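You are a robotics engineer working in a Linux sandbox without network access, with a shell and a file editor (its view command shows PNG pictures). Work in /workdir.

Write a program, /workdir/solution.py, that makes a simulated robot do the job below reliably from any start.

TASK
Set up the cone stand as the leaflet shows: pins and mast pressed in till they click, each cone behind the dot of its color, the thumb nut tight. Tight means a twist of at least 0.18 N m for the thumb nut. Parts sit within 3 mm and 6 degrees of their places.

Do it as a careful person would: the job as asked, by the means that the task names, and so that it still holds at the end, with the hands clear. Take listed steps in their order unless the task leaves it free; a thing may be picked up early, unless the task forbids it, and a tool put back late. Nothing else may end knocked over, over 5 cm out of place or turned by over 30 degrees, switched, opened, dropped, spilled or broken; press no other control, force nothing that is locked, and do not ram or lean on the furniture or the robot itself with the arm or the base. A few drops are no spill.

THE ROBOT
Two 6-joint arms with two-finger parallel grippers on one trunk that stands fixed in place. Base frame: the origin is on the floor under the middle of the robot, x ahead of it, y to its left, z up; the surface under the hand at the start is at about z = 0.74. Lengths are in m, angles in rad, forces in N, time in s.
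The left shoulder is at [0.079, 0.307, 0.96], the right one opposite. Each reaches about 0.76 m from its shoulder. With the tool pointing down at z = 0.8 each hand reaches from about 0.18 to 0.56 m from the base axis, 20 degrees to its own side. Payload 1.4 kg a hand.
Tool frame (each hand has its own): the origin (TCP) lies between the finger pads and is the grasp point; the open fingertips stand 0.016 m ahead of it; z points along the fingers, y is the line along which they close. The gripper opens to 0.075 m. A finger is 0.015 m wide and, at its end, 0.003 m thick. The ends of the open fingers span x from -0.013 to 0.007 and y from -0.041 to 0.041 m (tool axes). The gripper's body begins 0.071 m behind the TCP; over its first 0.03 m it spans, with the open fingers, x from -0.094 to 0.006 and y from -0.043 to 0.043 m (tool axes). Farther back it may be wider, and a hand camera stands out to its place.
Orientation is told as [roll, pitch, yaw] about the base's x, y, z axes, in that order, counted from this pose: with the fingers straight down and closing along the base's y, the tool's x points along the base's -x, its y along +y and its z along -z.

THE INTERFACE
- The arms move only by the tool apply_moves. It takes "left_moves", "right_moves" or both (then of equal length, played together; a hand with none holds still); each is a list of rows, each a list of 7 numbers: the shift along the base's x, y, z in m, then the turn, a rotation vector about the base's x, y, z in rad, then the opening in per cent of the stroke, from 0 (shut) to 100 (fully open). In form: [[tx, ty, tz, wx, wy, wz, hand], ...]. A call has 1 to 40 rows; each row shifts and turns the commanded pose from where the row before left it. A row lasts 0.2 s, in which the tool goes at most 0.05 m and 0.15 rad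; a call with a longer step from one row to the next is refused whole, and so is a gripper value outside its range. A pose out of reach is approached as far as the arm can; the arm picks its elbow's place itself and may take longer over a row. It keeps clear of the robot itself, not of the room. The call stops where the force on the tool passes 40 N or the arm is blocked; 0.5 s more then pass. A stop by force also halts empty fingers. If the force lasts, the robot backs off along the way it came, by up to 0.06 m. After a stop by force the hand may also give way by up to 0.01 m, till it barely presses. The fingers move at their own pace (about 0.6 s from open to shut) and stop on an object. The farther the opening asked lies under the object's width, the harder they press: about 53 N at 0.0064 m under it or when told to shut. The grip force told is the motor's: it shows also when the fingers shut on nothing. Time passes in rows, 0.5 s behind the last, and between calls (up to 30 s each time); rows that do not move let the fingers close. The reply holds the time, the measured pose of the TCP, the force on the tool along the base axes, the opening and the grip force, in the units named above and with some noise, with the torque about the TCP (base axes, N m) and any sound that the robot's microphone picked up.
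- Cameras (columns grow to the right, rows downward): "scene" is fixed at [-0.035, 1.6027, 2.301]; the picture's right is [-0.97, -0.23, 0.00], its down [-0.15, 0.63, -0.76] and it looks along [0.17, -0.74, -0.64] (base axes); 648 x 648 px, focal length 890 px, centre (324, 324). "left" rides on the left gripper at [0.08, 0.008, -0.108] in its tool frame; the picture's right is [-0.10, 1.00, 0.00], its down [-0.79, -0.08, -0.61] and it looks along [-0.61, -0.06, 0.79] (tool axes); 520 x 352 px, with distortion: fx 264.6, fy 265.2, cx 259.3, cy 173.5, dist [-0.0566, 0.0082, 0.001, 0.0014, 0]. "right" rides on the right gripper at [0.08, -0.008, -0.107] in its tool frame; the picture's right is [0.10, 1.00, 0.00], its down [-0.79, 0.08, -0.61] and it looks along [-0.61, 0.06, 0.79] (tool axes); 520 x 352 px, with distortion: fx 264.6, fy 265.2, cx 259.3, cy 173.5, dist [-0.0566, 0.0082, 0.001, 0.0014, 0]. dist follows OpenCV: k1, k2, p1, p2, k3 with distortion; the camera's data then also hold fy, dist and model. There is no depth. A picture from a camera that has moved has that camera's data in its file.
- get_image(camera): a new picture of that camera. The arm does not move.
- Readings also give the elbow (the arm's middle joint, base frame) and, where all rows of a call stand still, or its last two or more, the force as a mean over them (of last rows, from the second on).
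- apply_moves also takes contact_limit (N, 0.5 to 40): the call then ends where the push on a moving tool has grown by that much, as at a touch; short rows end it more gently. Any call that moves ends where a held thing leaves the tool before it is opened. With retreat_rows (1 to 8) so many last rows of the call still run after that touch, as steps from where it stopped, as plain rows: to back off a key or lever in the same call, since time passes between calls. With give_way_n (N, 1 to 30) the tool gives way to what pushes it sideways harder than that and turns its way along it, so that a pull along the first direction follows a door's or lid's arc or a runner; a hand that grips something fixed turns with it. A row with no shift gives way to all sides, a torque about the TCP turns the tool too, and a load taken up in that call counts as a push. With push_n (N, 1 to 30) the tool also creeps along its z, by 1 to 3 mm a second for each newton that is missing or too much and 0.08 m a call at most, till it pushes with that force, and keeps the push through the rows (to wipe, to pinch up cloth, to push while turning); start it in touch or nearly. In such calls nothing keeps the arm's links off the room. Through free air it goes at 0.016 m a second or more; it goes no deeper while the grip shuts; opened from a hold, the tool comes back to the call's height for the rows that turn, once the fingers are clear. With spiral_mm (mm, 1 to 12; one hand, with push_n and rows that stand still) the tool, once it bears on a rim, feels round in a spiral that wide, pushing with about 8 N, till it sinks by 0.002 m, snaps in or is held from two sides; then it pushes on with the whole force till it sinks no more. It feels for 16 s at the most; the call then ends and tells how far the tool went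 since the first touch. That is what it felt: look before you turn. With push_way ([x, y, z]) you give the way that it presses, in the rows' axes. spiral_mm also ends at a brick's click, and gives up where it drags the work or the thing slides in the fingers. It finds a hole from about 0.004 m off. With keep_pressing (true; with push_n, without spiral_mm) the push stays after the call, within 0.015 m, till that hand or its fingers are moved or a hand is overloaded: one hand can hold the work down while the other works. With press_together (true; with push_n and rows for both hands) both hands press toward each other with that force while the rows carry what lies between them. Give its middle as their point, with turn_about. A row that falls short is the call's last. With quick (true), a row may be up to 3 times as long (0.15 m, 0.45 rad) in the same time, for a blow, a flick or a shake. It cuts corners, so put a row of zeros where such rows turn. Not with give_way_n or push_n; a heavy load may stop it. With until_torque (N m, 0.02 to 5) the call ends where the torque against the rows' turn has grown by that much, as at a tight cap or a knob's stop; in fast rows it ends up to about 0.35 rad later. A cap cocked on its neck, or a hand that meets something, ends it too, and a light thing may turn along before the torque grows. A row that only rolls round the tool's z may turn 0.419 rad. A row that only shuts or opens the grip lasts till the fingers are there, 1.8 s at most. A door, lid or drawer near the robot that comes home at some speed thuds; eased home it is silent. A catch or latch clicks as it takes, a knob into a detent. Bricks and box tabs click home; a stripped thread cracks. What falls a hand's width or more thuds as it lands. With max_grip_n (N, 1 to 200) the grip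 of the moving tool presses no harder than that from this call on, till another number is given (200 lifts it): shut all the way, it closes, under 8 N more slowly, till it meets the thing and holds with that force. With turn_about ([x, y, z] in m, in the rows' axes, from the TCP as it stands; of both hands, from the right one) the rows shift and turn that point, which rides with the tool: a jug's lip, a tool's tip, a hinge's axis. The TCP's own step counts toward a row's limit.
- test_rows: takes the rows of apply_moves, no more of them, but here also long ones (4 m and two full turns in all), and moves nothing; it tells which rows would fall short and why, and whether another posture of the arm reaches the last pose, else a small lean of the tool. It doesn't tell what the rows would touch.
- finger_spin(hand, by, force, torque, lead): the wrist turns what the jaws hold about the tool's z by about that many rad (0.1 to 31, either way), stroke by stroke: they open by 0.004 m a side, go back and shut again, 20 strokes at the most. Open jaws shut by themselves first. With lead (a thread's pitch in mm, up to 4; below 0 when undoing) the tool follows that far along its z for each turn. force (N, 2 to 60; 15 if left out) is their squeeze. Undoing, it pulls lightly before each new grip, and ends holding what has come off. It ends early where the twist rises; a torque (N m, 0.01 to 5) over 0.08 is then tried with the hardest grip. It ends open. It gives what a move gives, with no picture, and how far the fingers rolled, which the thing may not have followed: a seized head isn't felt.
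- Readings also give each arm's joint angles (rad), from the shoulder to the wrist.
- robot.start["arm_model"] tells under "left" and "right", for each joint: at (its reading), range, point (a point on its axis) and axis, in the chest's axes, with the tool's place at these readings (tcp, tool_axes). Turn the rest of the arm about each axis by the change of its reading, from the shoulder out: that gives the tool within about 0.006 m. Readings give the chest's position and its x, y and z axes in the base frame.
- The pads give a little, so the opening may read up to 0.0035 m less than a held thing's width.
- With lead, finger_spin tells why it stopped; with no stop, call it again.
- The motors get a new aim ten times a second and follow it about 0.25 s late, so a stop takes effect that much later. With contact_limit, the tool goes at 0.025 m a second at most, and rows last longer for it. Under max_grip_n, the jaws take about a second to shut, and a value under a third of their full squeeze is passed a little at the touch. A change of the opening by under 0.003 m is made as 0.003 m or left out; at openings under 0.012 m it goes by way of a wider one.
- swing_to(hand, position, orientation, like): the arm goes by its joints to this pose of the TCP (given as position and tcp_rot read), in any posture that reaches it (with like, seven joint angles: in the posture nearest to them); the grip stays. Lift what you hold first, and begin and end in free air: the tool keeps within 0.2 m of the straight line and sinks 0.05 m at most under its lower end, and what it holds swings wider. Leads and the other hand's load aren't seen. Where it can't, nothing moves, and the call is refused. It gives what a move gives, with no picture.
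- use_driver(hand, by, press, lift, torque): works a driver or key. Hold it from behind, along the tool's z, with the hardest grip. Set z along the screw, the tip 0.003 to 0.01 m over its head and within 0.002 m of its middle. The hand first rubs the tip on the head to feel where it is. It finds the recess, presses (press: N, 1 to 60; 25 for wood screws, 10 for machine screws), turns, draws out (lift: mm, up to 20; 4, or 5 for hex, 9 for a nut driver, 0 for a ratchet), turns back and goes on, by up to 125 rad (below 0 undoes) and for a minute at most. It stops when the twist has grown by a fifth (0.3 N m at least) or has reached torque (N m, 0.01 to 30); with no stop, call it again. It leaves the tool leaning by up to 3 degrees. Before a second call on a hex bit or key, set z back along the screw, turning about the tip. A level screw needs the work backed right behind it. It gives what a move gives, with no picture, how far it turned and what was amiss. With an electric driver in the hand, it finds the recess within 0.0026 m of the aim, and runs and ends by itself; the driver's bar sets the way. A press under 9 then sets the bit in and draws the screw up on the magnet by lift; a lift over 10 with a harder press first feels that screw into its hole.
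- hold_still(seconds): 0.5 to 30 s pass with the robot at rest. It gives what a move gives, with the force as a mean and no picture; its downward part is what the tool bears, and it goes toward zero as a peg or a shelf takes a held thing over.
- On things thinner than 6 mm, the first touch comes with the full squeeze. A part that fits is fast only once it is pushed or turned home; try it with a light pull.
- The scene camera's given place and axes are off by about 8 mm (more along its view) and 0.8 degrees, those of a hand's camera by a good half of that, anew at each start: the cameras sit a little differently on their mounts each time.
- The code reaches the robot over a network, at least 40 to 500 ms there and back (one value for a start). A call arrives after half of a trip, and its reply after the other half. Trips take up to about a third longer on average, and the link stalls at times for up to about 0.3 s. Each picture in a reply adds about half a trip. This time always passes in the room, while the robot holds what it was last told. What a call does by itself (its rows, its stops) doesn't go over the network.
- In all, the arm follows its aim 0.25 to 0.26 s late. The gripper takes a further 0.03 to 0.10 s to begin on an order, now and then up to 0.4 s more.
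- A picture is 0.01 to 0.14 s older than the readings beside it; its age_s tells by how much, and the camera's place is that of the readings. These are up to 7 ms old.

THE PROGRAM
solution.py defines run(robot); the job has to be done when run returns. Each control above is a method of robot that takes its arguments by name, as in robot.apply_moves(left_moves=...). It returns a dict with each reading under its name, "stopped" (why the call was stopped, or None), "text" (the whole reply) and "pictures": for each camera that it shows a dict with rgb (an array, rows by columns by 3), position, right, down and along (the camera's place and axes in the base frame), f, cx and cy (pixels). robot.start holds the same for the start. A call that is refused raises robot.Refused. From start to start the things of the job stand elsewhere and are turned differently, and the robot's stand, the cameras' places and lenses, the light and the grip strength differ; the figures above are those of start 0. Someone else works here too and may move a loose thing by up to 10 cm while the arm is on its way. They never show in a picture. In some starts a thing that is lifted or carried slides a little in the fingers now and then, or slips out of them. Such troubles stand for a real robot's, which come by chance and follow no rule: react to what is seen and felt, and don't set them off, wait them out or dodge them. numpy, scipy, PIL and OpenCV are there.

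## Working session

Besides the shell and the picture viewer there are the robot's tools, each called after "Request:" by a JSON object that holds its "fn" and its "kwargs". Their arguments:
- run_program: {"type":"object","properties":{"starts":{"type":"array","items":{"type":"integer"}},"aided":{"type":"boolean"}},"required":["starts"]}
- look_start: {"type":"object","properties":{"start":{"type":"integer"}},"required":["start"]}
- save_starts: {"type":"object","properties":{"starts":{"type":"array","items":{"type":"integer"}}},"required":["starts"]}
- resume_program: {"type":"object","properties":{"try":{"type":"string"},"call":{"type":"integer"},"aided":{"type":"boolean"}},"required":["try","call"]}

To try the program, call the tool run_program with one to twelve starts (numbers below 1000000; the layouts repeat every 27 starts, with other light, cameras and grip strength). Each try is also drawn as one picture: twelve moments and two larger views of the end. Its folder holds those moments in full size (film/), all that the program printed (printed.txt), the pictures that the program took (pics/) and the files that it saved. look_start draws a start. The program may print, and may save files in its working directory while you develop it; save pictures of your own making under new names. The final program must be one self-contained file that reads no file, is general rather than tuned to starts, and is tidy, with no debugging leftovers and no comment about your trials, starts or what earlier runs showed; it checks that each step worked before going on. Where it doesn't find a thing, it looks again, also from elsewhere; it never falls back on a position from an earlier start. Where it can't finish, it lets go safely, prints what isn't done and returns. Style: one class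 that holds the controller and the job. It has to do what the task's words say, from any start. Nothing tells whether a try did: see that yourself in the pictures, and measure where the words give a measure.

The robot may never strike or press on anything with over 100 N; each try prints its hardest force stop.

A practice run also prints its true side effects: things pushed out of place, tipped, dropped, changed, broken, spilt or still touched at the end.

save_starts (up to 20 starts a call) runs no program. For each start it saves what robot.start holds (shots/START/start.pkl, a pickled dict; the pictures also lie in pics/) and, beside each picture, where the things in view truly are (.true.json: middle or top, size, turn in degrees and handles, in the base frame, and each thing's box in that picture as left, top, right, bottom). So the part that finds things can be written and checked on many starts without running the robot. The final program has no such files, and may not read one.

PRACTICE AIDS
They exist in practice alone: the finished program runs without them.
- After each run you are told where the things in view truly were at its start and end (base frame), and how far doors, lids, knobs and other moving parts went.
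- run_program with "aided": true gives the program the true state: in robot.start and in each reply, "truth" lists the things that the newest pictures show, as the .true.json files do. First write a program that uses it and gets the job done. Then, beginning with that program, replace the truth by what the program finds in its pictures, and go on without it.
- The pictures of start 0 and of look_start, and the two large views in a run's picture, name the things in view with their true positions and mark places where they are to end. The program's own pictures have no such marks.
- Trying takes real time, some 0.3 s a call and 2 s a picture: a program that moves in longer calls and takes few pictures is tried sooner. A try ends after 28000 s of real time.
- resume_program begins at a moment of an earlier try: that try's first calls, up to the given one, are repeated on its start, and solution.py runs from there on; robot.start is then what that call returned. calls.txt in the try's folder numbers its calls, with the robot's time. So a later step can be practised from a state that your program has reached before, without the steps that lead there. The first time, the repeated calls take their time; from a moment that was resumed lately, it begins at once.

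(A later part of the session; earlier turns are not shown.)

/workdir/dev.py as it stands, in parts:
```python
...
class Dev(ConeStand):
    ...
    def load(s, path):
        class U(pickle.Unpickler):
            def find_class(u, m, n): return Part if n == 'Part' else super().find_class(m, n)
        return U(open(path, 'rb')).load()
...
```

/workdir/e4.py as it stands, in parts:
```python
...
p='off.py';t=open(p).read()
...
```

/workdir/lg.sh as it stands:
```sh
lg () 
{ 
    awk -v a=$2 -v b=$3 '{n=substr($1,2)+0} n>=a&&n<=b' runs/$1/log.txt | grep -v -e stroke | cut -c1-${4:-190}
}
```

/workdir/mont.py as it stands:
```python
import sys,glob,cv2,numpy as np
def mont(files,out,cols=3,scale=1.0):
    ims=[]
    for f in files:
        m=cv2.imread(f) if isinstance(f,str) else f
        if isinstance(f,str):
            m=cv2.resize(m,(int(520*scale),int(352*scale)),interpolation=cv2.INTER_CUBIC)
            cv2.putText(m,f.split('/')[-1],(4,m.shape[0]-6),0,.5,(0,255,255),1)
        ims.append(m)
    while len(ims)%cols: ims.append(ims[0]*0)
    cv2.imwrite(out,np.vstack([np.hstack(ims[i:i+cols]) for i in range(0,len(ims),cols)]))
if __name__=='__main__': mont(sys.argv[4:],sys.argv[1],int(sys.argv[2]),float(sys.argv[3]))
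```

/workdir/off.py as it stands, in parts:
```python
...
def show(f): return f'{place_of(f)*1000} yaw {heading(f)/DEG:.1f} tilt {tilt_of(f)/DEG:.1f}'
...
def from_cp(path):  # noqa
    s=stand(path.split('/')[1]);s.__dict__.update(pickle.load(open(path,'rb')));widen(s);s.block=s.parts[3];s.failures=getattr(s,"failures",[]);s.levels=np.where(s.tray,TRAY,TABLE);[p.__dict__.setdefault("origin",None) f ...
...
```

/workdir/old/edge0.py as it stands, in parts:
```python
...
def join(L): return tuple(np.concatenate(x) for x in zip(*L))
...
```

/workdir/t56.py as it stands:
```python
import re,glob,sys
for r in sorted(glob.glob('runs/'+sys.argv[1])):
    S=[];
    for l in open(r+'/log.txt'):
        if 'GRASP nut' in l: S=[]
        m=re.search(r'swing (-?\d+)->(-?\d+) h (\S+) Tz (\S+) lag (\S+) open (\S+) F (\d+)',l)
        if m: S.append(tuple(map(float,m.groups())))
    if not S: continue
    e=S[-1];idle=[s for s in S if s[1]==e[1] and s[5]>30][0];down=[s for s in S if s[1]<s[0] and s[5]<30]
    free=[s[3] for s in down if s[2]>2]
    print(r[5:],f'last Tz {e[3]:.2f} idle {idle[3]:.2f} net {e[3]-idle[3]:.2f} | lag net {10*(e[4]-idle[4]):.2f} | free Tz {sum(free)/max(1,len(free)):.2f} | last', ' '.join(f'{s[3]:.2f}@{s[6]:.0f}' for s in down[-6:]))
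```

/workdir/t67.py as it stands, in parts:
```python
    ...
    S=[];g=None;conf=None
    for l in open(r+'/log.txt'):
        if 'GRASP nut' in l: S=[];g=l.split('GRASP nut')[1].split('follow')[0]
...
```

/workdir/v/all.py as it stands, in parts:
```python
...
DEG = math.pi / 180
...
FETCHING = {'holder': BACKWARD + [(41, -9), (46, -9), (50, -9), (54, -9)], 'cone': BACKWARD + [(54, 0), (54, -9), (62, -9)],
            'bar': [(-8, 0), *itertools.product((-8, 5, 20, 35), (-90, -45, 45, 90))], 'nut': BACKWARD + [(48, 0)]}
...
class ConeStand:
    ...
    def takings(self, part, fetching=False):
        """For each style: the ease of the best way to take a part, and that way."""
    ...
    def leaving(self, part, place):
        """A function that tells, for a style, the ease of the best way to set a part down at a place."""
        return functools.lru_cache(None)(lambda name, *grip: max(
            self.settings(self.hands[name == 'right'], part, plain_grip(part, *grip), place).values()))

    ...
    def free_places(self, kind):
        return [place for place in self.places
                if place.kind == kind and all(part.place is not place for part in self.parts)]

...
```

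```bash
cd /workdir; python3 sm.py '041_*' | cut -c1-330; python3 t56.py '041_*'
```

```text
== 041_start260
   barR15@65:m0p0 
   !71 t137 (the bar has been moved) [fit_next, bring_base_near, take, hold, grasp, grasp, sight, check_surroundings]
   barR15@84:m3p0>ground holdL12@105:m3p0>ground sockR20@128:m0p0 pinL32@151:m0p0 
   !160 t286 (the pin is not where it was) [fit_next, take, hold, grasp, grasp, sight]
   pinL32@172:m0p0 
   !175 t314 (the nut has been moved) [fit_next, take, hold, grasp, grasp, sight, check_surroundings]
   pinL32@187:m6p1 pinR18@232:m0p0 pinL25@250:m6p1 pinL25@298:m4p1 pinL25@333:m0p0 
   !337 t582 (the holder has been moved) [fit_next, take, hold, grasp, grasp, sight, check_surroundings]
   pinL25@349:m5p1 holdL28@388:m5p1 holdL12@425:m0p0 
   !429 t743 (the holder has been moved) [fit_next, take, hold, grasp, grasp, sight, check_surroundings]
   holdL12@441:m4p1 holdL12@473:m5p1 holdR28@508:m4p1 coneR15@540:m4p1 coneR15@571:m4p1 coneR15@601:m4p1 coneR15@631:m4p1 mastL37@660:m5p1 barR23@712:m5p1 nutL38@755:m5p1 
   !784 t1322 (the stand does not show where it was) [fit_next, deliver, deliver, insert, measure, measure]
   +nut@792:m4p1w65 end t 1668
== 041_start261
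   barR15@65:m3p0>ground holdR12@85:m3p0>ground sockL28@104:m0p0 pinL25@126:m4p1 pinL25@160:m7p3 pinL25@214:m5p1 pinL25@255:m5p1 holdL28@292:m4p1 holdR12@326:m4p1 holdL12@360:m4p1 holdL12@391:m4p1 coneR36@422:m0p0 
   !434 t876 (the right arm was stopped (stopped in row 4 (right hand): the held thing left the tool)) [fit_next, take, slide, follow]
   +cone@442:m3p1 coneR23@465:m4p1 coneR15@497:m4p1 coneR15@528:m4p1 mastL25@559:m6p2 barL30@611:m5p1 nutL26@650:m5p1w54 end t 1638
== 041_start262
   holdL12@65:m3p0>ground holdR12@86:m3p0>ground sockR41@109:m0p0 pinL32@133:m10p4 pinR18@208:m0p0 pinL25@227:m12p5 pinL25@311:m5p1 pinL25@349:m4p1 holdL12@384:m4p1 holdL12@417:m5p1 holdR12@452:m4p1 holdL50@483:m0p0 
   !495 t873 (the fingers did not close on the holder) [fit_next, take, hold, grasp, grasp]
   holdL46@505:m0p0 
   !508 t902 (there is no room to take the holder that way) [fit_next, take, hold, grasp, grasp, sight]
   holdL50@516:m0p0 
   !521 t928 (there is no room to take the holder that way) [fit_next, take, hold, grasp, grasp, sight]
   
   !529 t944 (there is no way to take the holder) [fit_next, take]
   holdL50@541:m1p0 
   !554 t1001 (the holder does not show in the fingers) [fit_next, take, measure, measure]
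   +hold@561:m4p1 coneR23@586:m4p1 coneR15@623:m4p1 coneR15@655:m4p1 coneR23@685:m4p1 mastL37@717:m6p1 mastR18@778:m0p0 barR23@800:m4p1 nutL38@836:m4p1w67 end t 1863
== 041_start263
   holdL12@65:m3p0>ground sockR41@84:m0p0 pinL32@110:m4p1 pinL25@149:m4p1 pinL25@186:m5p1 pinL25@228:m5p1 holdL28@269:m4p1 holdL20@301:m4p1 holdL12@335:m4p1 holdL12@368:m4p1 coneR30@400:m4p1 coneR15@434:m4p1 coneR15@467:m4p1 coneR30@500:m5p1 mastL37@535:m5p1 barR30@582:m5p1 nutL32@624:m5p2w67 end t 1355
== 041_start264
   holdR12@65:m3p0>ground holdL12@86:m3p0>ground sockL28@110:m0p0 pinL25@130:m4p1 pinL25@163:m5p1 pinL25@208:m4p1 pinL25@243:m5p1 holdR12@280:m5p1 holdL12@317:m4p1 holdL35@352:m5p1 holdL41@386:m5p1 coneR42@427:m5p1 coneR30@465:m4p1 coneR15@497:m4p1 coneR23@528:m4p1 mastL31@558:m6p1 barR15@616:m3p0>ground barL30@637:m6p1 nutL20@6
== 041_start265
   pinL25@65:m0p0 
   !72 t131 (the pin is not where it was) [fit_next, take, hold, grasp, grasp, sight]
   pinL25@84:m4p1 pinL25@118:m4p1 pinL25@151:m4p1 pinR25@187:m4p1 holdL12@220:m4p1 holdL12@253:m4p1 holdR12@285:m5p1 holdL-10@322:m3p0>ground holdL20@343:m4p1 coneR15@373:m4p1 coneR15@406:m4p1 coneR15@437:m4p1 coneR15@470:m4p1 mastL37@502:m4p1 barR15@542:m5p1 nutL32@582:m5p1 nutR26@616:m0p0w52 end t 1288
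== 041_start266
   sockL35@65:m0p0 pinL25@87:m7p3 pinL25@144:m6p1 pinL25@191:m4p1 pinL25@227:m4p1 holdL12@266:m4p1 holdL12@297:m4p1 holdL35@331:m5p1 holdL12@368:m4p1 coneR30@398:m4p1 coneR23@432:m4p1 coneR15@465:m4p1 coneR15@498:m5p1 mastL31@532:m6p1 barR30@589:m6p1 nutL26@637:m6p2w66 end t 1389
== 041_start267
   pinL25@65:m4p1 pinL25@99:m6p2 pinL25@145:m4p1 pinL25@178:m5p1 holdL12@221:m4p1 holdL12@252:m5p1 holdL12@287:m4p1 holdR12@320:m4p1 coneR23@353:m4p1 coneR15@388:m4p1 coneR15@417:m4p1 coneR15@447:m4p1 mastL31@478:m4p1 barR30@518:m5p1 nutL32@560:m4p1w67 end t 1297
== 041_start268
   holdR12@65:m3p0>ground holdL12@86:m3p0>ground sockR20@109:m0p0 pinL25@132:m5p1 pinL25@172:m5p1 pinL25@210:m5p1 pinR32@250:m0p0 
   !261 t441 (the fingers did not get round the pin) [fit_next, take, hold, grasp, grasp]
   pinL38@270:m4p1 holdL35@300:m4p1 holdL12@335:m5p1 holdL3@370:m5p1 holdR12@406:m4p1 coneR15@438:m5p1 coneR15@472:m4p1 coneR15@502:m5p1 coneR15@537:m4p1 mastL43@570:m6p2 barR23@625:m5p1 nutL38@667:m6p1w67 end t 1453
== 041_start269
   pinL25@65:m4p1 pinL25@97:m6p1 pinL25@141:m5p1 pinL25@183:m5p1 holdL3@224:m5p1 holdL12@258:m0p0 
   !264 t514 (the holder has been moved) [fit_next, take, hold, grasp, grasp, sight, check_surroundings]
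   holdL12@277:m4p1 holdR3@308:m4p1 holdL-26@339:m3p0>ground holdR12@361:m4p1 coneR23@394:m4p1 coneR15@425:m4p1 coneR15@456:m4p1 coneR15@486:m5p1 mastL31@522:m5p1 mastR18@572:m0p0 barR20@594:m3p0>ground barL40@616:m6p1 nutL32@668:m6p1w67 end t 1620
== 041_start270
   holdL12@65:m3p0>ground sockR10@84:m0p0 pinL32@106:m5p1 pinL25@145:m7p1 pinL25@200:m4p1 pinL25@235:m4p1 holdL12@270:m4p1 holdL12@301:m4p1 holdR20@333:m4p1 holdR12@367:m4p1 coneR15@398:m4p1 coneR15@429:m4p1 coneR15@460:m4p1 coneR15@489:m4p1 mastL37@518:m4p1 barR15@556:m5p1 
   !593 t1004 ("a pose is out of the right arms reach") [fit_next, deliver, deliver, finish, release, slide, straight, joints_for]
   nutL38@603:m5p1w68 end t 1356
== 041_start271
   sockR20@65:m0p0 pinL32@90:m6p1 pinL25@137:m5p1 pinL25@178:m6p2 pinR32@227:m5p1 holdL41@266:m5p1 holdL20@306:m4p1 holdL12@339:m5p1 holdR3@374:m5p1 coneR30@409:m4p1 coneR15@440:m4p1 coneR15@473:m4p1 coneR15@504:m4p1 mastL43@537:m9p2 mastR10@612:m0p0 barR23@630:m5p1 nutL38@669:m4p1 nutR20@702:m0p0w53 end t 1433
041_start260 last Tz 0.36 idle 0.01 net 0.35 | lag net 0.23 | free Tz 0.10 | last 0.12@36 0.05@36 0.11@36 0.13@36 0.40@36 0.36@36
041_start261 last Tz 0.43 idle 0.09 net 0.34 | lag net 0.22 | free Tz 0.08 | last 0.07@36 0.11@36 0.06@36 0.09@36 0.20@36 0.43@43
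041_start262 last Tz 0.41 idle 0.07 net 0.34 | lag net 0.39 | free Tz 0.08 | last 0.06@36 0.12@36 0.14@36 0.14@36 0.27@36 0.41@43
041_start263 last Tz 0.48 idle 0.05 net 0.43 | lag net 0.48 | free Tz 0.09 | last 0.07@36 0.14@36 0.08@36 0.15@36 0.29@36 0.48@43
041_start264 last Tz 0.37 idle 0.10 net 0.27 | lag net 0.31 | free Tz 0.08 | last 0.05@36 0.10@36 0.08@36 0.11@36 0.26@36 0.37@43
041_start265 last Tz 0.39 idle 0.04 net 0.35 | lag net 0.27 | free Tz 0.09 | last 0.09@36 0.11@36 0.08@36 0.07@36 0.44@36 0.39@36
041_start266 last Tz 0.52 idle 0.06 net 0.46 | lag net 0.43 | free Tz 0.09 | last 0.12@36 0.10@36 0.11@36 0.14@36 0.33@36 0.52@43
041_start267 last Tz 0.61 idle 0.08 net 0.53 | lag net 0.53 | free Tz 0.08 | last 0.11@36 0.04@36 0.18@36 0.09@43 0.42@43 0.61@43
041_start268 last Tz 0.42 idle 0.06 net 0.36 | lag net 0.40 | free Tz 0.07 | last 0.10@36 0.08@36 0.21@36 0.25@43 0.26@52 0.42@60
041_start269 last Tz 0.45 idle 0.14 net 0.31 | lag net 0.39 | free Tz 0.10 | last 0.09@36 0.11@36 0.14@36 0.10@36 0.27@36 0.45@43
041_start270 last Tz 0.52 idle 0.14 net 0.38 | lag net 0.38 | free Tz 0.09 | last 0.12@36 0.14@36 0.24@36 0.27@43 0.24@52 0.52@60
041_start271 last Tz 0.40 idle 0.07 net 0.33 | lag net 0.34 | free Tz 0.09 | last 0.07@36 0.08@36 0.11@36 0.07@36 0.33@36 0.40@43
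```

```bash
cd /workdir && . ./lg.sh; lg 041_start262 0 66 170 | tail -22; lg 041_start262 483 586 200
```

```text
[65 t127] base [569.2 -73.4 740. ] yaw -3.4 tilt 0.0 ('yellow', 'green', 'red', 'blue')
[65 t127]   base  [569.2 -73.4 740. ] yaw -3.4 tilt 0.0
[65 t127]   socket  [612.2 -75.9 761. ] yaw -3.4 tilt 0.0
[65 t127]   rack  [535.9 234.7 745.1] yaw 0.3 tilt 0.7
[65 t127]   block  [615.8 265.2 746.1] yaw 0.3 tilt 0.7
[65 t127]   pin  [535.4 324.7 749.9] yaw 0.3 tilt 0.7
[65 t127]   pin  [535.7 264.7 749.4] yaw 0.3 tilt 0.7
[65 t127]   pin  [536.1 204.7 748.9] yaw 0.3 tilt 0.7
[65 t127]   pin  [536.4 144.7 748.4] yaw 0.3 tilt 0.7
[65 t127]   mast  [615.8 265.2 746.1] yaw 0.3 tilt 0.7
[65 t127]   cone yellow [ 556.9 -438.4  746.9] yaw -90.0 tilt 0.4
[65 t127]   cone green [ 470.4 -281.2  746.4] yaw -90.3 tilt 0.5
[65 t127]   cone red [ 475.3 -463.   746.6] yaw -90.1 tilt 0.7
[65 t127]   cone blue [ 560.5 -306.7  746.5] yaw -90.5 tilt 0.6
[65 t127]   bar  [ 377.9 -454.9  746.8] yaw -0.2 tilt 1.6
[65 t127]   holder  [366.7  -4.7 741.3] yaw -89.8 tilt 0.7
[65 t127]   holder  [ 377.9 -165.5  742.3] yaw -90.0 tilt 0.4
[65 t127]   holder  [450.7 163.7 745.5] yaw -90.0 tilt 0.0
[65 t127]   holder  [695.9  40.7 741.9] yaw -90.1 tilt 0.7
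[65 t127]   nut  [610.9 171.  744.6] yaw -90.0 tilt 0.5
[65 t127] checkpoint 01_pin call 65 cpu 19
[65 t127] GRASP holder  left az 45 lean 12 follow 1 roll 0 past 0 ease 1.00 [366.7  -4.7 741.3] yaw -89.8 tilt 0.7
[483 t846] confirm holder [0.81, 0.77] [ 0.1 -0.4 -0.4  0.1 -0.7 -0.3]
[483 t846]   placed True 
[483 t846] checkpoint 09_holder call 483 cpu 133
[483 t846] GRASP holder  left az 75 lean 50 follow 1 roll 0 past -9 ease 0.34 [695.9  40.7 741.9] yaw -90.1 tilt 0.7
[488 t863]   fit sight holder 0.98 d [ 6.1  3.3 -6.7] z 735.2 tilt 0.6
[490 t865]   fit sight holder 0.94 d [-0.8 -2.1 -2.2] z 733.1 tilt 1.0
[492 t867]   fit sight holder 0.84 d [-0.6 -0.9 -0.6] z 732.5 tilt 0.3
[495 t873] TROUBLE RuntimeError('the fingers did not close on the holder') ['fit_next:2509', 'take:2114', 'hold:2103', 'grasp:2658', 'grasp:2097']
[495 t873] recover
[505 t892] GRASP holder  left az 90 lean 46 follow 1 roll -17 past 0 ease 0.14 [700.5  41.  732.5] yaw -91.0 tilt 0.3
[508 t902]   fit sight holder 0.47 d [ 9.2 -1.5  1.4] z 733.9 tilt 17.4
[508 t902] TROUBLE RuntimeError('there is no room to take the holder that way') ['fit_next:2509', 'take:2114', 'hold:2103', 'grasp:2658', 'grasp:2082', 'sight:2154']
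[508 t902] recover
[516 t917] GRASP holder  left az 75 lean 50 follow 0 roll 0 past -9 ease 0.06 [709.7  39.5 733.9] yaw -91.4 tilt 17.4
[519 t926]   fit sight holder 0.59 d [ 2.4  1.9 -0.5] z 733.4 tilt 16.6
[521 t928]   fit sight holder 0.59 d [11.4 -5.5  0.9] z 734.2 tilt 12.3
[521 t928] TROUBLE RuntimeError('there is no room to take the holder that way') ['fit_next:2509', 'take:2114', 'hold:2103', 'grasp:2658', 'grasp:2082', 'sight:2154']
[521 t928] recover
[529 t944] TROUBLE RuntimeError('there is no way to take the holder') ['fit_next:2509', 'take:2113']
[529 t944] recover
[541 t974]   fit find_lost holder 0.95 d [-12.1   0.4  -0.7] z 739.3 tilt 1.3
[541 t974] GRASP holder  left az 105 lean 50 follow 1 roll -24 past -9 ease 0.04 [727.9  36.4 739.3] yaw -89.9 tilt 1.3
[545 t991]   fit sight holder 0.94 d [-3.3  0.3 -5.2] z 734.2 tilt 0.7
[547 t993]   fit sight holder 0.81 d [ 0.1 -0.6 -1.4] z 732.8 tilt 0.7
[549 t995]   fit sight holder 0.94 d [ 0.5 -2.6  0.2] z 733.0 tilt 0.6
[552 t1000]   shut 35.2
[554 t1001]    wide [0.16] [0.4] [-5.6 -5.6 -9.4 -1.  19.5  1.3]
[554 t1001] measure holder [0.4] marks 0/0 grip [ -8.   -4.  -10.7  -2.5  20.8   1.6]
[554 t1001] TROUBLE RuntimeError('the holder does not show in the fingers') ['fit_next:2509', 'take:2123', 'measure:2670', 'measure:1794']
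[554 t1001] recover
[561 t1020] DELIVER holder base [ 376.3 -184.9  761. ] yaw -4.3 tilt 0.0
[563 t1031]   lookouts [array([ -99.2, -272.5,  134.8])] 1.06
[566 t1037]    wide [0.25, 0.25] [0.63, 0.4] [ -8.8  -5.6  -7.2 -11.7  18.3   1.1]
[566 t1037] measure holder [0.63, 0.4] marks 318/382 grip [-8.  -1.4 -8.  -7.  19.   1.3]
[566 t1037]     at [ 4.6  2.5 96. ] 
[569 t1043]    wide [0.83, 0.63] [0.8, 0.66] [ 0.3  0.   0.1  0.2 -1.1  0.5]
[569 t1043] measure holder [0.83, 0.63] marks 402/472 grip [ 2.6  0.6 -1.5  2.9 -3.7 -1.4]
[569 t1043]     at [-1.6 -2.4 70.3] 
[572 t1048]    wide [0.69, 0.7] [0.44, 0.62] [ 0.4 -1.6 -1.1 -4.5 -1.5 -1.5]
[572 t1048] measure holder [0.69, 0.7] marks 409/459 grip [ 1.  -0.2  1.5  0.3 -1.2  0.9]
[572 t1048]     at [-0.7 -1.4 75.6] 
[573 t1053]   press 0 w0.0 aim 67.6 at [-0.6  0.3 66.1] rot [-0.2 -0.3  0.1] F [-0.7  1.   2.1]
[574 t1054]   press 0 w0.0 aim 58.1 at [-2.3 -0.7 57.6] rot [-0.2  0.1 -0.2] F [-0.5 -1.2  2. ]
[575 t1056]   press 0 w0.0 aim 32.6 at [-0.3  0.8 32.5] rot [-0.3  0.3  0.1] F [-0.2 -0.4  3. ]
[576 t1058]   press 0 w0.0 aim 7.5 at [-1.2  1.   6.1] rot [-0.5  0.2  0. ] F [-1.9  0.9  3.6]
[577 t1059]   press 0 w0.0 aim -3.0 at [-0.8 -0.6  0.7] rot [-0.1 -0.1 -0.1] F [-0.4  0.8  5. ]
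[578 t1063]   press scrub 0.0 at [-0.2 -1.8  2.1] rot [-0.1  0.7 -0.5]
[579 t1065]   press 3 w1.6 aim -3.0 at [-1.3 -1.  -0.6] rot [-0.1  0.4 -0.4] F [-2.6  1.8  7.3]
[581 t1065]    wide [1.0, 0.64] [0.6, 0.76] [-0.2 -0.5 -1.5 -3.7 -1.  -1.9]
[581 t1065] measure holder [1.0, 0.64] marks 366/468 grip [-1.4  0.9  0.7 -0.1 -1.1  1.2]
[581 t1065]     at [ 0.6 -0.5 -0. ] 
[586 t1072] confirm holder [0.42, 0.79] [ 0.4 -0.2 -0.9 -0.8  0.3 -0.3]
[586 t1072]   placed True 
[586 t1072] checkpoint 10_cone call 586 cpu 178
[586 t1072] GRASP cone yellow right az 75 lean 23 follow 1 roll 0 past 0 ease 0.90 [ 556.9 -438.4  746.9] yaw -90.0 tilt 0.4
```

```bash
cd /workdir && . ./lg.sh; lg 041_start261 422 465 200; echo; lg 041_start260 755 800 200; echo;  lg 041_start270 575 606 200; echo; lg 041_start268 250 272 200
```

```text
[422 t846] confirm holder [0.73, 0.76] [ 0.4  0.4 -0.6 -0.8 -0.3 -0.7]
[422 t846]   placed True 
[422 t846] checkpoint 09_cone call 422 cpu 129
[422 t846] GRASP cone yellow right az 75 lean 36 follow 1 roll 0 past 0 ease 0.74 [ 553.6 -356.9  746.1] yaw -89.4 tilt 0.6
[427 t864]   fit check_surroundings cone 0.77 d [ 0.5 -4.8  0.9] z 747.0 tilt 1.5
[427 t864]   fit check_surroundings cone 0.88 d [ 1.  -4.2 -0.3] z 746.0 tilt 1.4
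[427 t864]   fit sight cone 0.77 d [-0.  -0.1 -0.3] z 746.7 tilt 1.8
[429 t867]   fit check_surroundings cone 0.80 d [ 0.   1.5 -0.9] z 745.1 tilt 2.0
[429 t867]   fit sight cone 0.76 d [ 0.8  1.5 -1. ] z 745.7 tilt 2.3
[431 t869]   fit sight cone 0.54 d [-0.7 -0.3  0.1] z 745.9 tilt 2.2
[433 t874]   shut 45.2
[434 t876]    >> stopped in row 4 (right hand): the held thing left the tool; the commanded pose is now the measured one
[434 t876] TROUBLE RuntimeError('the right arm was stopped (stopped in row 4 (right hand): the held thing left the tool; the commanded pose is now the measured one)') ['fit_next:2509', 'take:2122', 's
[434 t876] recover
[442 t889] DELIVER cone base [392.5 139.8 764.5] yaw 0.4 tilt 0.0
[443 t894]   lookouts [array([-202.5,  207.7,  135. ])] 1.1
[443 t894]   lookouts [array([-288.6,   28.9,  135. ])] 1.09
[444 t902]   lookouts [array([-202.5,  207.7,  135. ])] 1.1
[447 t906]    wide [0.26, 0.27] [0.73, 0.75] [  2.    6.6 -16.6   0.8   0.9   1.1]
[447 t906] measure cone [0.73, 0.75] marks 287/385 grip [  3.9   8.  -16.9   1.8  -1.7   0.9]
[447 t906]     at [ 4.   5.1 83. ] 
[453 t918]    wide [0.78, 0.77] [0.75, 0.77] [-0.  -0.1 -0.  -0.1  0.  -0.4]
[453 t918] measure cone [0.78, 0.77] marks 248/338 grip [-0.3  0.1 -0.3 -0.   0.1  0.2]
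[453 t918]     at [ 1.4  1.5 71.4] 
[454 t923]   press 0 w0.0 aim 63.4 at [-2.   0.4 61.7] rot [-0.1  0.1  0.2] F [ 9.5 10.8  1.1]
[455 t924]   press 0 w0.0 aim 53.7 at [ 0.6 -0.9 53.9] rot [ 0. -0. -0.] F [0.1 1.1 1.7]
[456 t926]   press 0 w0.0 aim 28.9 at [-0.8  0.5 30. ] rot [ 0.1 -0.   0. ] F [1.4 0.5 1.9]
[457 t928]   press 0 w0.0 aim 5.0 at [ 0.8 -0.4  5.7] rot [-0.1  0.1 -0.1] F [2.1 2.9 2.4]
[458 t929]   press 0 w0.0 aim -3.0 at [-0.1  1.8  0.5] rot [ 0.4 -0.1  0.2] F [0.  0.5 3. ]
[460 t929] measure cone [0.92, 0.83] marks 307/378 grip [ 0.5 -0.9 -1.3 -1.5 -0.1 -0.3]
[460 t929]     at [ 0.   0.8 -0.8] 
[465 t935] confirm cone [0.81, 0.81] [-0.1  1.2 -0.9 -0.6  0.4  2.5]
[465 t935]   placed True 
[465 t935] checkpoint 10_cone call 465 cpu 139
[465 t935] GRASP cone green right az 105 lean 23 follow 1 roll 0 past 0 ease 0.88 [ 468.3 -210.9  746. ] yaw -90.1 tilt 0.7

[755 t1276] confirm bar [0.9, 0.86] [ 0.7 -0.4 -0.5  0.2 -1.4  0. ]
[755 t1276]   placed True 
[755 t1276] checkpoint 16_nut call 755 cpu 210
[755 t1276] GRASP nut  left az 75 lean 38 follow 1 roll 0 past 0 ease 0.78 [570.3 200.  746.5] yaw -90.1 tilt 4.4
[760 t1290]   fit check_surroundings rack 0.99 d [-2.1  3.7 -1.4] z 744.4 tilt 0.7
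[760 t1290]   fit sight nut 0.93 d [ 4.4 -4.8 -1.3] z 745.2 tilt 0.1
[762 t1292]   fit sight nut 0.96 d [ 2.5 -3.  -1.2] z 744.0 tilt 0.7
[764 t1293]   fit sight nut 0.97 d [-1.3 -0.9 -1.3] z 742.7 tilt 0.8
[766 t1297]   shut 24.4
[768 t1298] measure nut [1.0] marks 0/0 grip [ 0.   0.6  0.2  0.3 -0.3  0. ]
[768 t1298] DELIVER nut bar [432.6 -89.4 939. ] yaw -4.4 tilt 0.0
[769 t1303]   lookouts [array([ -52.9, -285.1,   80.8])] 0.65
[772 t1308] measure nut [0.94] marks 588/667 grip [-0.6 -0.7  1.8  0.1 -0.3 -0.3]
[772 t1308]     at [-1.4  0.4 47.6] 
[775 t1311] measure nut [0.99] marks 678/758 grip [ 2.7 -0.8 -0.3 -0.   0.  -0.4]
[775 t1311]     at [-2.1 -2.6 12.6] 
[779 t1316] measure nut [0.98] marks 667/767 grip [ 0.5  0.3 -0.3 -0.2 -0.3 -0.5]
[779 t1316]     at [ 0.4  0.1 17.5] 
[780 t1318]   press 0 w0.0 aim 9.5 at [-0.1 -0.8 12.1] rot [ 0.1  0.2 -0.2] F [ 2.1 -2.2  0.6]
[781 t1320]   press 0 w0.0 aim 4.1 at [ 2.4 -0.5 11.6] rot [ 0.8 -0.2  0.1] F [ 3.9 -5.   3.4]
[782 t1322]   press 2 w0.8 aim 3.6 at [-0.  -2.6 10. ] rot [ 0.5 -0.3 -0.1] F [-3.4  4.5  2.7]
[784 t1322] measure nut [0.95] marks 300/793 grip [-3.7  1.7 -2.2  0.3  0.2  0.1]
[784 t1322] TROUBLE RuntimeError('the stand does not show where it was') ['fit_next:2516', 'deliver:2665', 'deliver:2166', 'insert:2227', 'measure:2670', 'measure:1792']
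[784 t1322] recover
[792 t1342] DELIVER nut bar [432.6 -89.5 939. ] yaw -4.4 tilt 0.0
[794 t1353]   lookouts [array([-188.5, -220.4,   80.8])] 0.63
[797 t1357] measure nut [1.0] marks 749/835 grip [-1.9  0.6  1.  -0.   0.2 -1.3]
[797 t1357]     at [ 3.2 -1.  47. ] 
[800 t1360] measure nut [0.96] marks 895/1010 grip [ 1.5 -0.3 -0.8  0.  -0.3  0.6]
[800 t1360]     at [-0.6 -1.6 11.9] 

[578 t975]    wide [0.79, 0.54, 0.88] [0.82, 0.67, 0.88] [ 0.  -2.2 -0.6  0.3  0.   0. ]
[578 t975] measure bar [0.79, 0.54, 0.88] marks 218/279 grip [ 1.4 -1.8 -0.7 -0.1  1.3  0. ]
[578 t975]     at [-0.9  1.5 29.8] 
[583 t984]    wide [0.63, 0.8, 0.87] [0.7, 0.84, 0.9] [ 0.1 -1.9 -0.4  0.2 -1.4 -0. ]
[583 t984] measure bar [0.63, 0.8, 0.87] marks 234/288 grip [-0.  -0.8  0.1 -0.   0.8  0. ]
[583 t984]     at [ 0.1  0.9 28.6] 
[584 t989]   press 0 w0.0 aim 20.6 at [-0.2  0.6 22.4] rot [0.  0.3 0.1] F [0.3 0.5 0.7]
[585 t990]   press 0 w0.0 aim 14.4 at [ 0.2  0.2 20. ] rot [-0.4  0.3  0.1] F [4.4 3.6 3.5]
[586 t994]   press scrub 0.0 at [-0.7  0.1 11. ] rot [ 0.  -0.2  0.1]
[587 t995]   press 0 w0.0 aim 3.0 at [ 0.1 -1.   4.4] rot [-0. -0.  0.] F [6.2 3.4 2.1]
[588 t996]   press 0 w0.0 aim -3.0 at [-0.3  1.1  0.9] rot [-0.   0.1 -0.2] F [7.1 2.9 3.8]
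[589 t1000]   press scrub 0.0 at [-1.   0.4 -0. ] rot [0.  0.1 0.3]
[591 t1000]    wide [0.79, 0.87] [0.82, 0.85] [-0.1 -1.5 -0.6  0.1  0.3 -0. ]
[591 t1000] measure bar [0.79, 0.87] marks 135/158 grip [-1.6  2.2  0.1  0.2 -1.6 -0.2]
[591 t1000]     at [ 0.7 -1.7  0.1] 
[593 t1004] TROUBLE RuntimeError("a pose is out of the right arm's reach") ['fit_next:2516', 'deliver:2665', 'deliver:2167', 'finish:2292', 'release:2373', 'slide:1200', 'straight:1166', 'joints_for:1
[593 t1004] recover
[603 t1023] GRASP nut  left az 75 lean 38 follow 1 roll 0 past 0 ease 0.78 [507.7 174.5 745. ] yaw -89.8 tilt 4.1
[606 t1027]   fit sight nut 0.86 d [ 2.1 -3.2  0.2] z 745.2 tilt 1.4

[250 t426] confirm pin [0.99, 0.88] [-0.2  0.1 -0.   0.7  0.5 -0.2]
[250 t426]   placed True 
[250 t426] checkpoint 04_pin call 250 cpu 78
[250 t426] GRASP pin  right az 60 lean 32 follow 1 roll 0 past 0 ease 0.90 [421.2 153.1 750.8] yaw -1.2 tilt 0.5
[255 t435]   fit sight rack 0.96 d [1.1 2.3 3.6] z 751.0 tilt 0.7
[255 t435] 0.9558232931726908
[255 t435]   fit sight pin 0.78 d [-0.3 -0.8  0.9] z 754.9 tilt 0.5
[257 t437]   fit sight rack 0.96 d [-2.8  2.6  1.5] z 752.5 tilt 0.8
[257 t437] 0.956
[257 t437]   fit sight pin 0.79 d [-0.4 -0.9  0.6] z 755.9 tilt 0.6
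[259 t439]   fit sight rack 0.96 d [-0.3 -0.1 -0.5] z 752.0 tilt 0.7
[259 t439] 0.9609756097560975
[259 t439]   fit sight pin 0.82 d [ 0.1 -0.   0.2] z 755.0 tilt 0.4
[261 t441] TROUBLE RuntimeError('the fingers did not get round the pin') ['fit_next:2509', 'take:2114', 'hold:2103', 'grasp:2658', 'grasp:2094']
[261 t441] recover
[270 t457] GRASP pin  left az 345 lean 38 follow 1 roll 0 past 0 ease 0.83 [419.9 157.8 755. ] yaw -0.8 tilt 0.4
```

```bash
cd /workdir && python3 vw.py "041_start262:[488,490,492,508,519,521,545,549,554]" 1.2 0 0 3 && python3 - <<'EOF'
import pickle,numpy as np
from off import *
L=pickle.load(open('runs/041_start262/log.pkl','rb'))['calls']
for n,name,r in L:
    if 489<=n<=497 or 547<=n<=554:
        if 'left_position' in r: print(n,name,np.array(r['left_position'])*1000,np.array(r['left_tcp_rot'])/DEG,r['left_opening'],r['left_ft_force'],np.round(np.array(r['left_joint angles'])*57.3))
EOF
```

```text
489 apply_moves [660.3  49.1 813.3] [ -1.7 -54.8 -15.4] 0.0557 [-11.2, 3.6, 1.7] [24. 60.  0. 67. -2. 95.  5.]
491 apply_moves [691.   39.5 786.2] [ -0.9 -55.2 -16.9] 0.0557 [-14.3, 5.4, 1.1] [23. 72.  0. 50.  3. 94.  4.]
493 apply_moves [689.8  36.2 785. ] [ -1.6 -55.  -16.9] 0.0557 [-5.2, 2.4, 1.7] [23. 73.  0. 49.  3. 94.  4.]
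494 apply_moves [688.1  40.5 774.7] [ -0.8 -54.  -17.2] 0.0557 [0.4, -0.1, 1.7] [23. 74.  0. 49.  3. 94.  3.]
495 apply_moves [686.6  41.  771.4] [ -0.8 -53.6 -17.4] 0.0 [-4.2, 1.3, 2.0] [23. 74.  0. 50.  3. 94.  3.]
496 apply_moves [686.6  41.  771.4] [ -0.8 -53.6 -17.4] 0.0 [-3.8, 0.9, 2.6] [23. 74.  0. 50.  3. 94.  3.]
497 apply_moves [686.6  40.3 772.8] [ -1.  -53.7 -17.4] 0.0 [3.1, -1.7, -1.2] [23. 74.  0. 50.  3. 94.  3.]
548 apply_moves [710.2  31.9 788.2] [-40.8 -46.4  41.3] 0.055 [-6.6, 1.7, 0.9] [ 23.  76.   0.  45.   1. 102.  39.]
550 apply_moves [713.6  27.8 793.8] [-41.3 -46.5  42.4] 0.055 [-10.5, 5.7, 2.9] [ 23.  77.   0.  42.   3. 103.  40.]
551 apply_moves [713.5  27.  790.8] [-41.1 -46.4  42.2] 0.055 [-9.9, 5.0, 1.0] [ 23.  78.   0.  41.   3. 103.  40.]
552 apply_moves [718.6  23.9 799.6] [-43.4 -47.   44.2] 0.0352 [-6.8, 4.2, 1.5] [ 24.  78.   0.  40.   2. 103.  41.]
553 apply_moves [713.4  26.2 806.2] [-40.6 -46.2  42.2] 0.0352 [-7.7, 2.9, -2.0] [ 24.  76.   0.  40.   6. 103.  40.]
```

View /workdir/v/a.png

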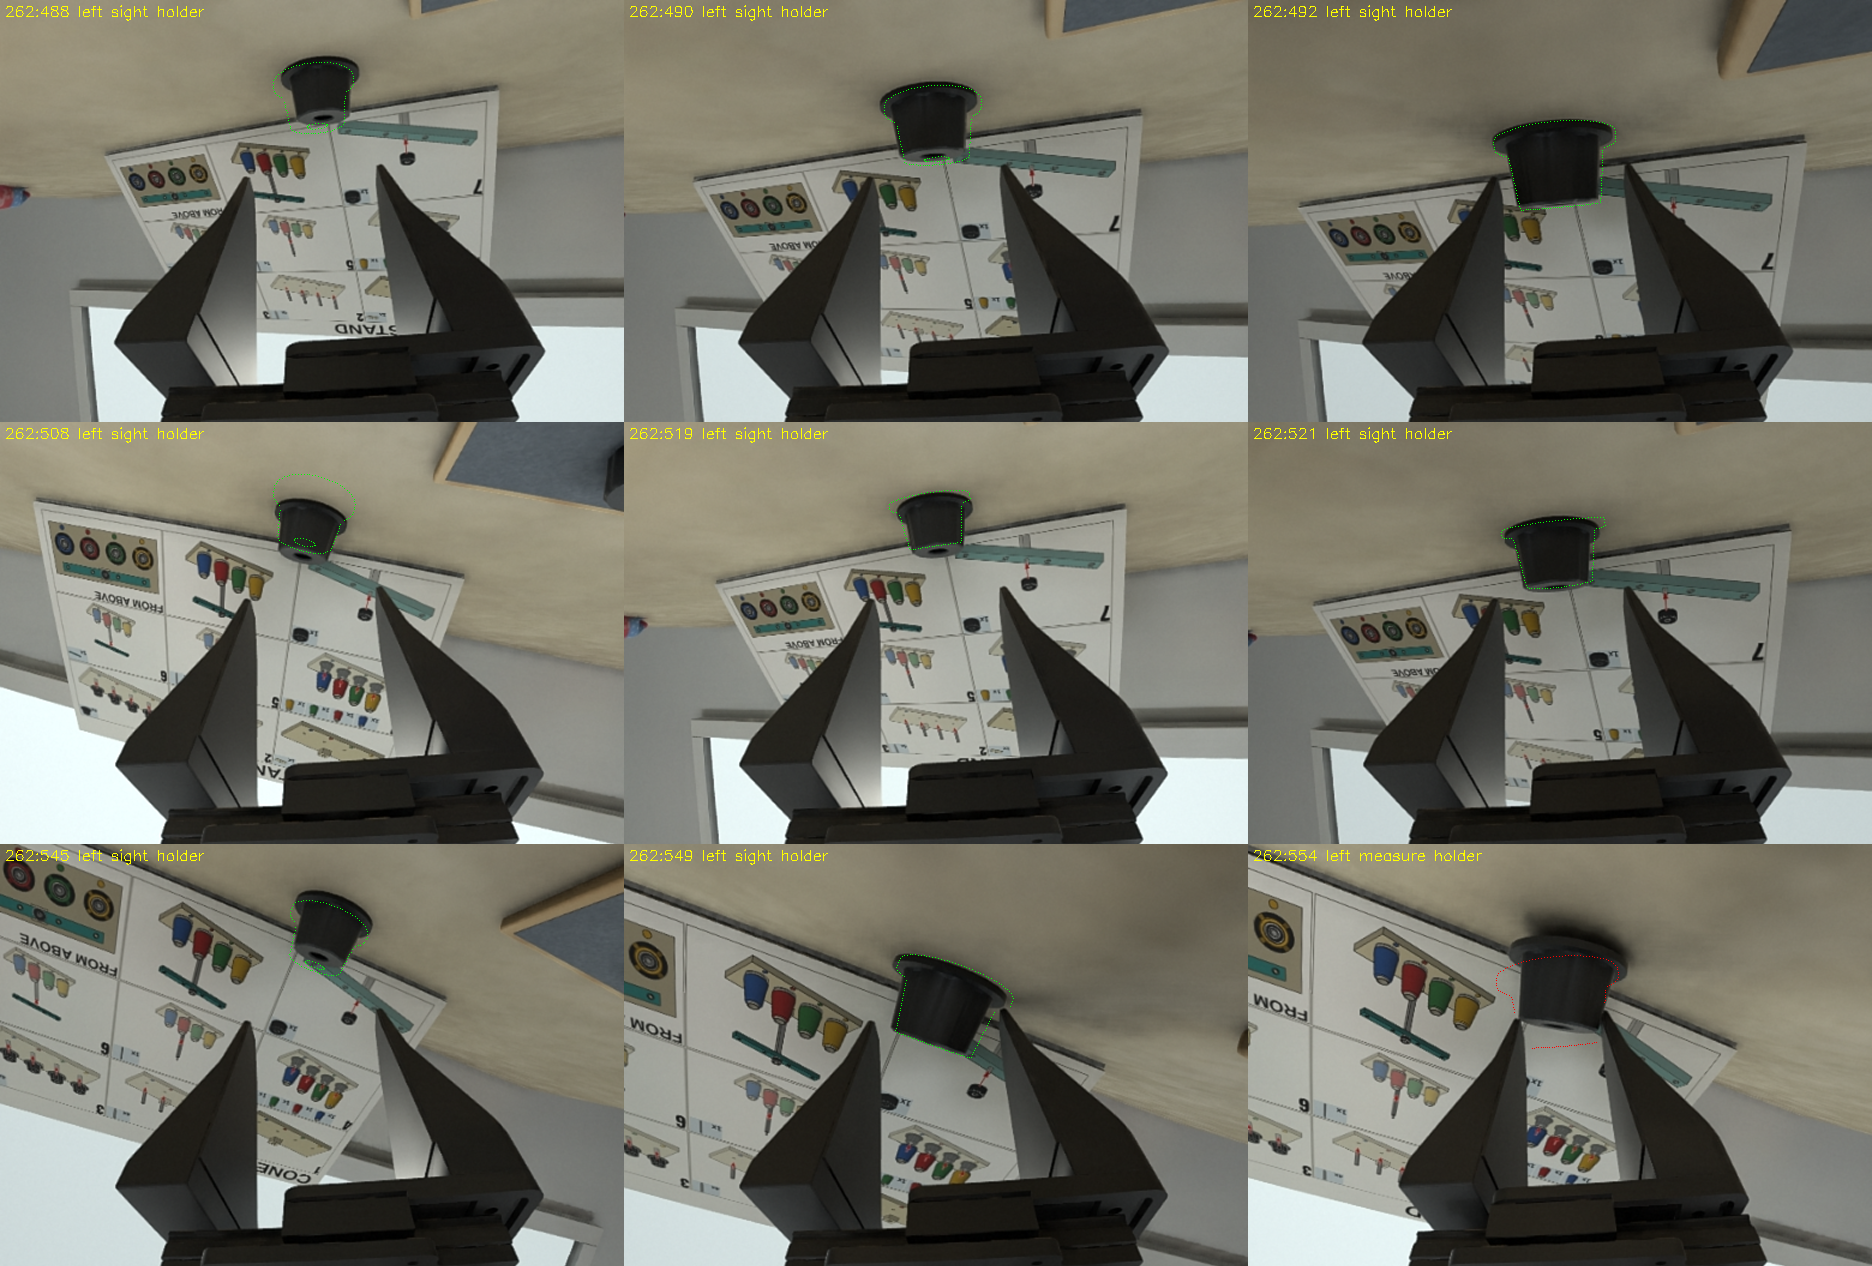

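```bash
cd /workdir && grep -h "past -" runs/03[0-9]_*/log.txt runs/04*/log.txt | grep -v "GRASP bar" | wc -l; grep -H -A7 "GRASP \(holder\|cone\).*past -9" runs/03[2-9]_*/log.txt runs/04*/log.txt | grep "GRASP\|shut\|TROUBLE" | sed 's/runs\///; s/\/log.txt//' | cut -c1-170
cat > t70.py <<'EOF'
from off import *
for cp in sys.argv[1:]:
    s=from_cp(cp)
    part=max((p for p in s.parts if p.kind=='holder' and not p.done),key=lambda p:p.frame[0,3]);print(cp,show(part.frame))
    FETCHING['holder']=[(l,p) for l in(41,46,50,54,58,62) for p in(0,-5,-9)]
    T=s.takings(part,True);lv=s.leaving(part,s.free_places('holder')[0])
    print(' '.join(f'{k[0][0]}{k[1]}/{k[2]}:{e:.2f}({lv(*k):.2f})' for k,(e,w) in T.items() if e>0))
EOF
python3 t70.py runs/041_start262/cp_09_holder.pkl runs/041_start262/cp_05_holder.pkl $(ls runs/040_start258/cp_*holder.pkl | tail -1) $(ls runs/040_start256/cp_*holder.pkl | sed -n 4p) $(ls runs/041_start264/cp_*holder.pkl | tail -1)
```

```text
27
032_start119:[337 t654] GRASP holder  right az 255 lean 54 follow 1 roll -24 past -9 ease 0.01 [206.3 268.2 743.4] yaw -89.8 tilt 8.0
032_start119-[345 t688] TROUBLE RuntimeError('the right arm was stopped (out of reach)') ['fit_next:2325', 'take:1930', 'hold:1920', 'grasp:2474', 'grasp:1902', 'slide:11
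032_start119:[355 t710] GRASP holder  right az 255 lean 54 follow 1 roll -24 past -9 ease 0.01 [210.2 268.4 747.3] yaw -90.9 tilt 9.7
032_start119-[362 t735] TROUBLE RuntimeError('the right arm was stopped (out of reach)') ['fit_next:2325', 'take:1930', 'hold:1920', 'grasp:2474', 'grasp:1902', 'slide:11
032_start119:[372 t756] GRASP holder  right az 225 lean 50 follow 0 roll 0 past -9 ease 0.05 [211.5 267.2 747.1] yaw -90.2 tilt 9.4
032_start119-[376 t778] TROUBLE RuntimeError('there is no room to take the holder that way') ['fit_next:2325', 'take:1930', 'hold:1920', 'grasp:2474', 'grasp:1899', 'sigh
032_start119:[385 t796] GRASP holder  right az 255 lean 54 follow 1 roll -24 past -9 ease 0.00 [210.  268.4 746.2] yaw -93.1 tilt 9.5
032_start119-[392 t820] TROUBLE RuntimeError('the right arm was stopped (out of reach)') ['fit_next:2325', 'take:1930', 'hold:1920', 'grasp:2474', 'grasp:1902', 'slide:11
032_start119:[402 t842] GRASP holder  right az 255 lean 54 follow 1 roll -24 past -9 ease 0.00 [211.7 267.8 747.5] yaw -92.4 tilt 9.5
032_start119-[409 t868] TROUBLE RuntimeError('the right arm was stopped (out of reach)') ['fit_next:2325', 'take:1930', 'hold:1920', 'grasp:2474', 'grasp:1902', 'slide:11
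032_start119:[419 t889] GRASP holder  right az 255 lean 50 follow 1 roll -24 past -9 ease 0.00 [210.5 267.8 746.3] yaw -89.2 tilt 10.0
032_start119-[426 t914] TROUBLE RuntimeError('the right arm was stopped (out of reach)') ['fit_next:2325', 'take:1930', 'hold:1920', 'grasp:2474', 'grasp:1902', 'slide:11
032_start119:[436 t936] GRASP holder  right az 255 lean 50 follow 1 roll -24 past -9 ease 0.00 [209.3 268.  746.2] yaw -88.4 tilt 10.0
032_start119-[442 t958] TROUBLE RuntimeError('there is no room to take the holder that way') ['fit_next:2325', 'take:1930', 'hold:1920', 'grasp:2474', 'grasp:1899', 'sigh
032_start119-[450 t977] GRASP holder  left az 105 lean 3 follow 0 roll 0 past 0 ease 0.05 [209.6 268.2 746.2] yaw -84.5 tilt 10.0
032_start130:[369 t768] GRASP holder  left az 330 lean 41 follow 1 roll -24 past -9 ease 0.01 [212.  185.1 744.5] yaw -89.1 tilt 8.5
032_start130-[377 t794]   shut 43.2
032_start130-[378 t796] TROUBLE RuntimeError('the holder has left the fingers') ['fit_next:2325', 'take:1937', 'slide:1107', 'follow:1097', 'check_hold:2343']
032_start134:[357 t744] GRASP holder  right az 225 lean 54 follow 0.5 roll 0 past -9 ease 0.07 [221.9 291.2 745.1] yaw -89.5 tilt 12.5
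032_start134-[368 t780]   shut 38.5
032_start134-[370 t782] TROUBLE RuntimeError('there is no place to put the holder down') ['fit_next:2332', 'spare_place:1844']
034_start148:[387 t792] GRASP holder  left az 120 lean 50 follow 1 roll 9 past -9 ease 0.13 [663.6 274.9 743.5] yaw -90.2 tilt 8.7
034_start148-[397 t822]   shut 38.2
034_start150:[398 t740] GRASP holder  left az 105 lean 54 follow 1 roll 9 past -9 ease 0.08 [732.  245.4 743.5] yaw -89.8 tilt 1.8
034_start150-[402 t753] TROUBLE RuntimeError('there is no room to take the holder that way') ['fit_next:2392', 'take:1995', 'hold:1985', 'grasp:2541', 'grasp:1964', 'sigh
034_start150-[411 t771] GRASP mast  left az 0 lean 43 follow 1 roll 0 past 0 ease 0.64 [615.2 266.8 746.1] yaw 0.2 tilt 0.5
034_start150:[460 t880] GRASP holder  left az 105 lean 50 follow 1 roll -17 past -9 ease 0.10 [741.6 250.2 735.9] yaw -89.5 tilt 1.5
034_start150-[471 t909]   shut 36.7
040_start256:[371 t672] GRASP holder  left az 120 lean 50 follow 1 roll 9 past -9 ease 0.13 [665.6 273.5 743.3] yaw -90.3 tilt 9.3
040_start256-[381 t699]   shut 38.1
040_start258:[428 t811] GRASP holder  left az 105 lean 50 follow 1 roll -9 past -9 ease 0.19 [729.3 249.9 743.2] yaw -89.9 tilt 1.1
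040_start258-[436 t837] TROUBLE RuntimeError('the holder is not where it was') ['fit_next:2509', 'take:2114', 'hold:2103', 'grasp:2658', 'grasp:2086', 'sight:2152']
040_start258:[449 t860] GRASP holder  left az 60 lean 50 follow 1 roll 17 past -9 ease 0.11 [737.8 251.5 740.3] yaw -89.8 tilt 0.6
040_start258-[459 t879]   shut 36.5
041_start262:[483 t846] GRASP holder  left az 75 lean 50 follow 1 roll 0 past -9 ease 0.34 [695.9  40.7 741.9] yaw -90.1 tilt 0.7
041_start262-[495 t873] TROUBLE RuntimeError('the fingers did not close on the holder') ['fit_next:2509', 'take:2114', 'hold:2103', 'grasp:2658', 'grasp:2097']
041_start262-[505 t892] GRASP holder  left az 90 lean 46 follow 1 roll -17 past 0 ease 0.14 [700.5  41.  732.5] yaw -91.0 tilt 0.3
041_start262:[516 t917] GRASP holder  left az 75 lean 50 follow 0 roll 0 past -9 ease 0.06 [709.7  39.5 733.9] yaw -91.4 tilt 17.4
041_start262-[521 t928] TROUBLE RuntimeError('there is no room to take the holder that way') ['fit_next:2509', 'take:2114', 'hold:2103', 'grasp:2658', 'grasp:2082', 'sigh
041_start262-[529 t944] TROUBLE RuntimeError('there is no way to take the holder') ['fit_next:2509', 'take:2113']
041_start262:[541 t974] GRASP holder  left az 105 lean 50 follow 1 roll -24 past -9 ease 0.04 [727.9  36.4 739.3] yaw -89.9 tilt 1.3
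041_start262-[552 t1000]   shut 35.2
041_start262-[554 t1001] TROUBLE RuntimeError('the holder does not show in the fingers') ['fit_next:2509', 'take:2123', 'measure:2670', 'measure:1794']
runs/041_start262/cp_09_holder.pkl [695.9  40.7 741.9] yaw -90.1 tilt 0.7
l41/0:0.11(0.81) l46/0:0.28(0.75) l41/-5:0.14(0.76) l41/-9:0.19(0.75) l46/-5:0.42(0.72) l46/-9:0.53(0.72) l50/0:0.65(0.72) l50/-5:0.76(0.70) l50/-9:0.75(0.30) l54/0:0.25(0.70) l54/-5:0.25(0.68) l54/-9:0.25(0.40)Traceback (most recent call last):
  File "/workdir/t70.py", line 3, in <module>
    s=from_cp(cp)
  File "/workdir/off.py", line 91, in from_cp
    s=stand(path.split('/')[1]);s.__dict__.update(pickle.load(open(path,'rb')));widen(s);s.block=s.parts[3];s.failures=getattr(s,"failures",[]);s.levels=np.where(s.tray,TRAY,TABLE);[p.__dict__.setdefault("origin",None) for p in s.parts];return s
                                                              ~~~~^^^^^^^^^^^
FileNotFoundError: [Errno 2] No such file or directory: 'runs/041_start262/cp_05_holder.pkl'
```

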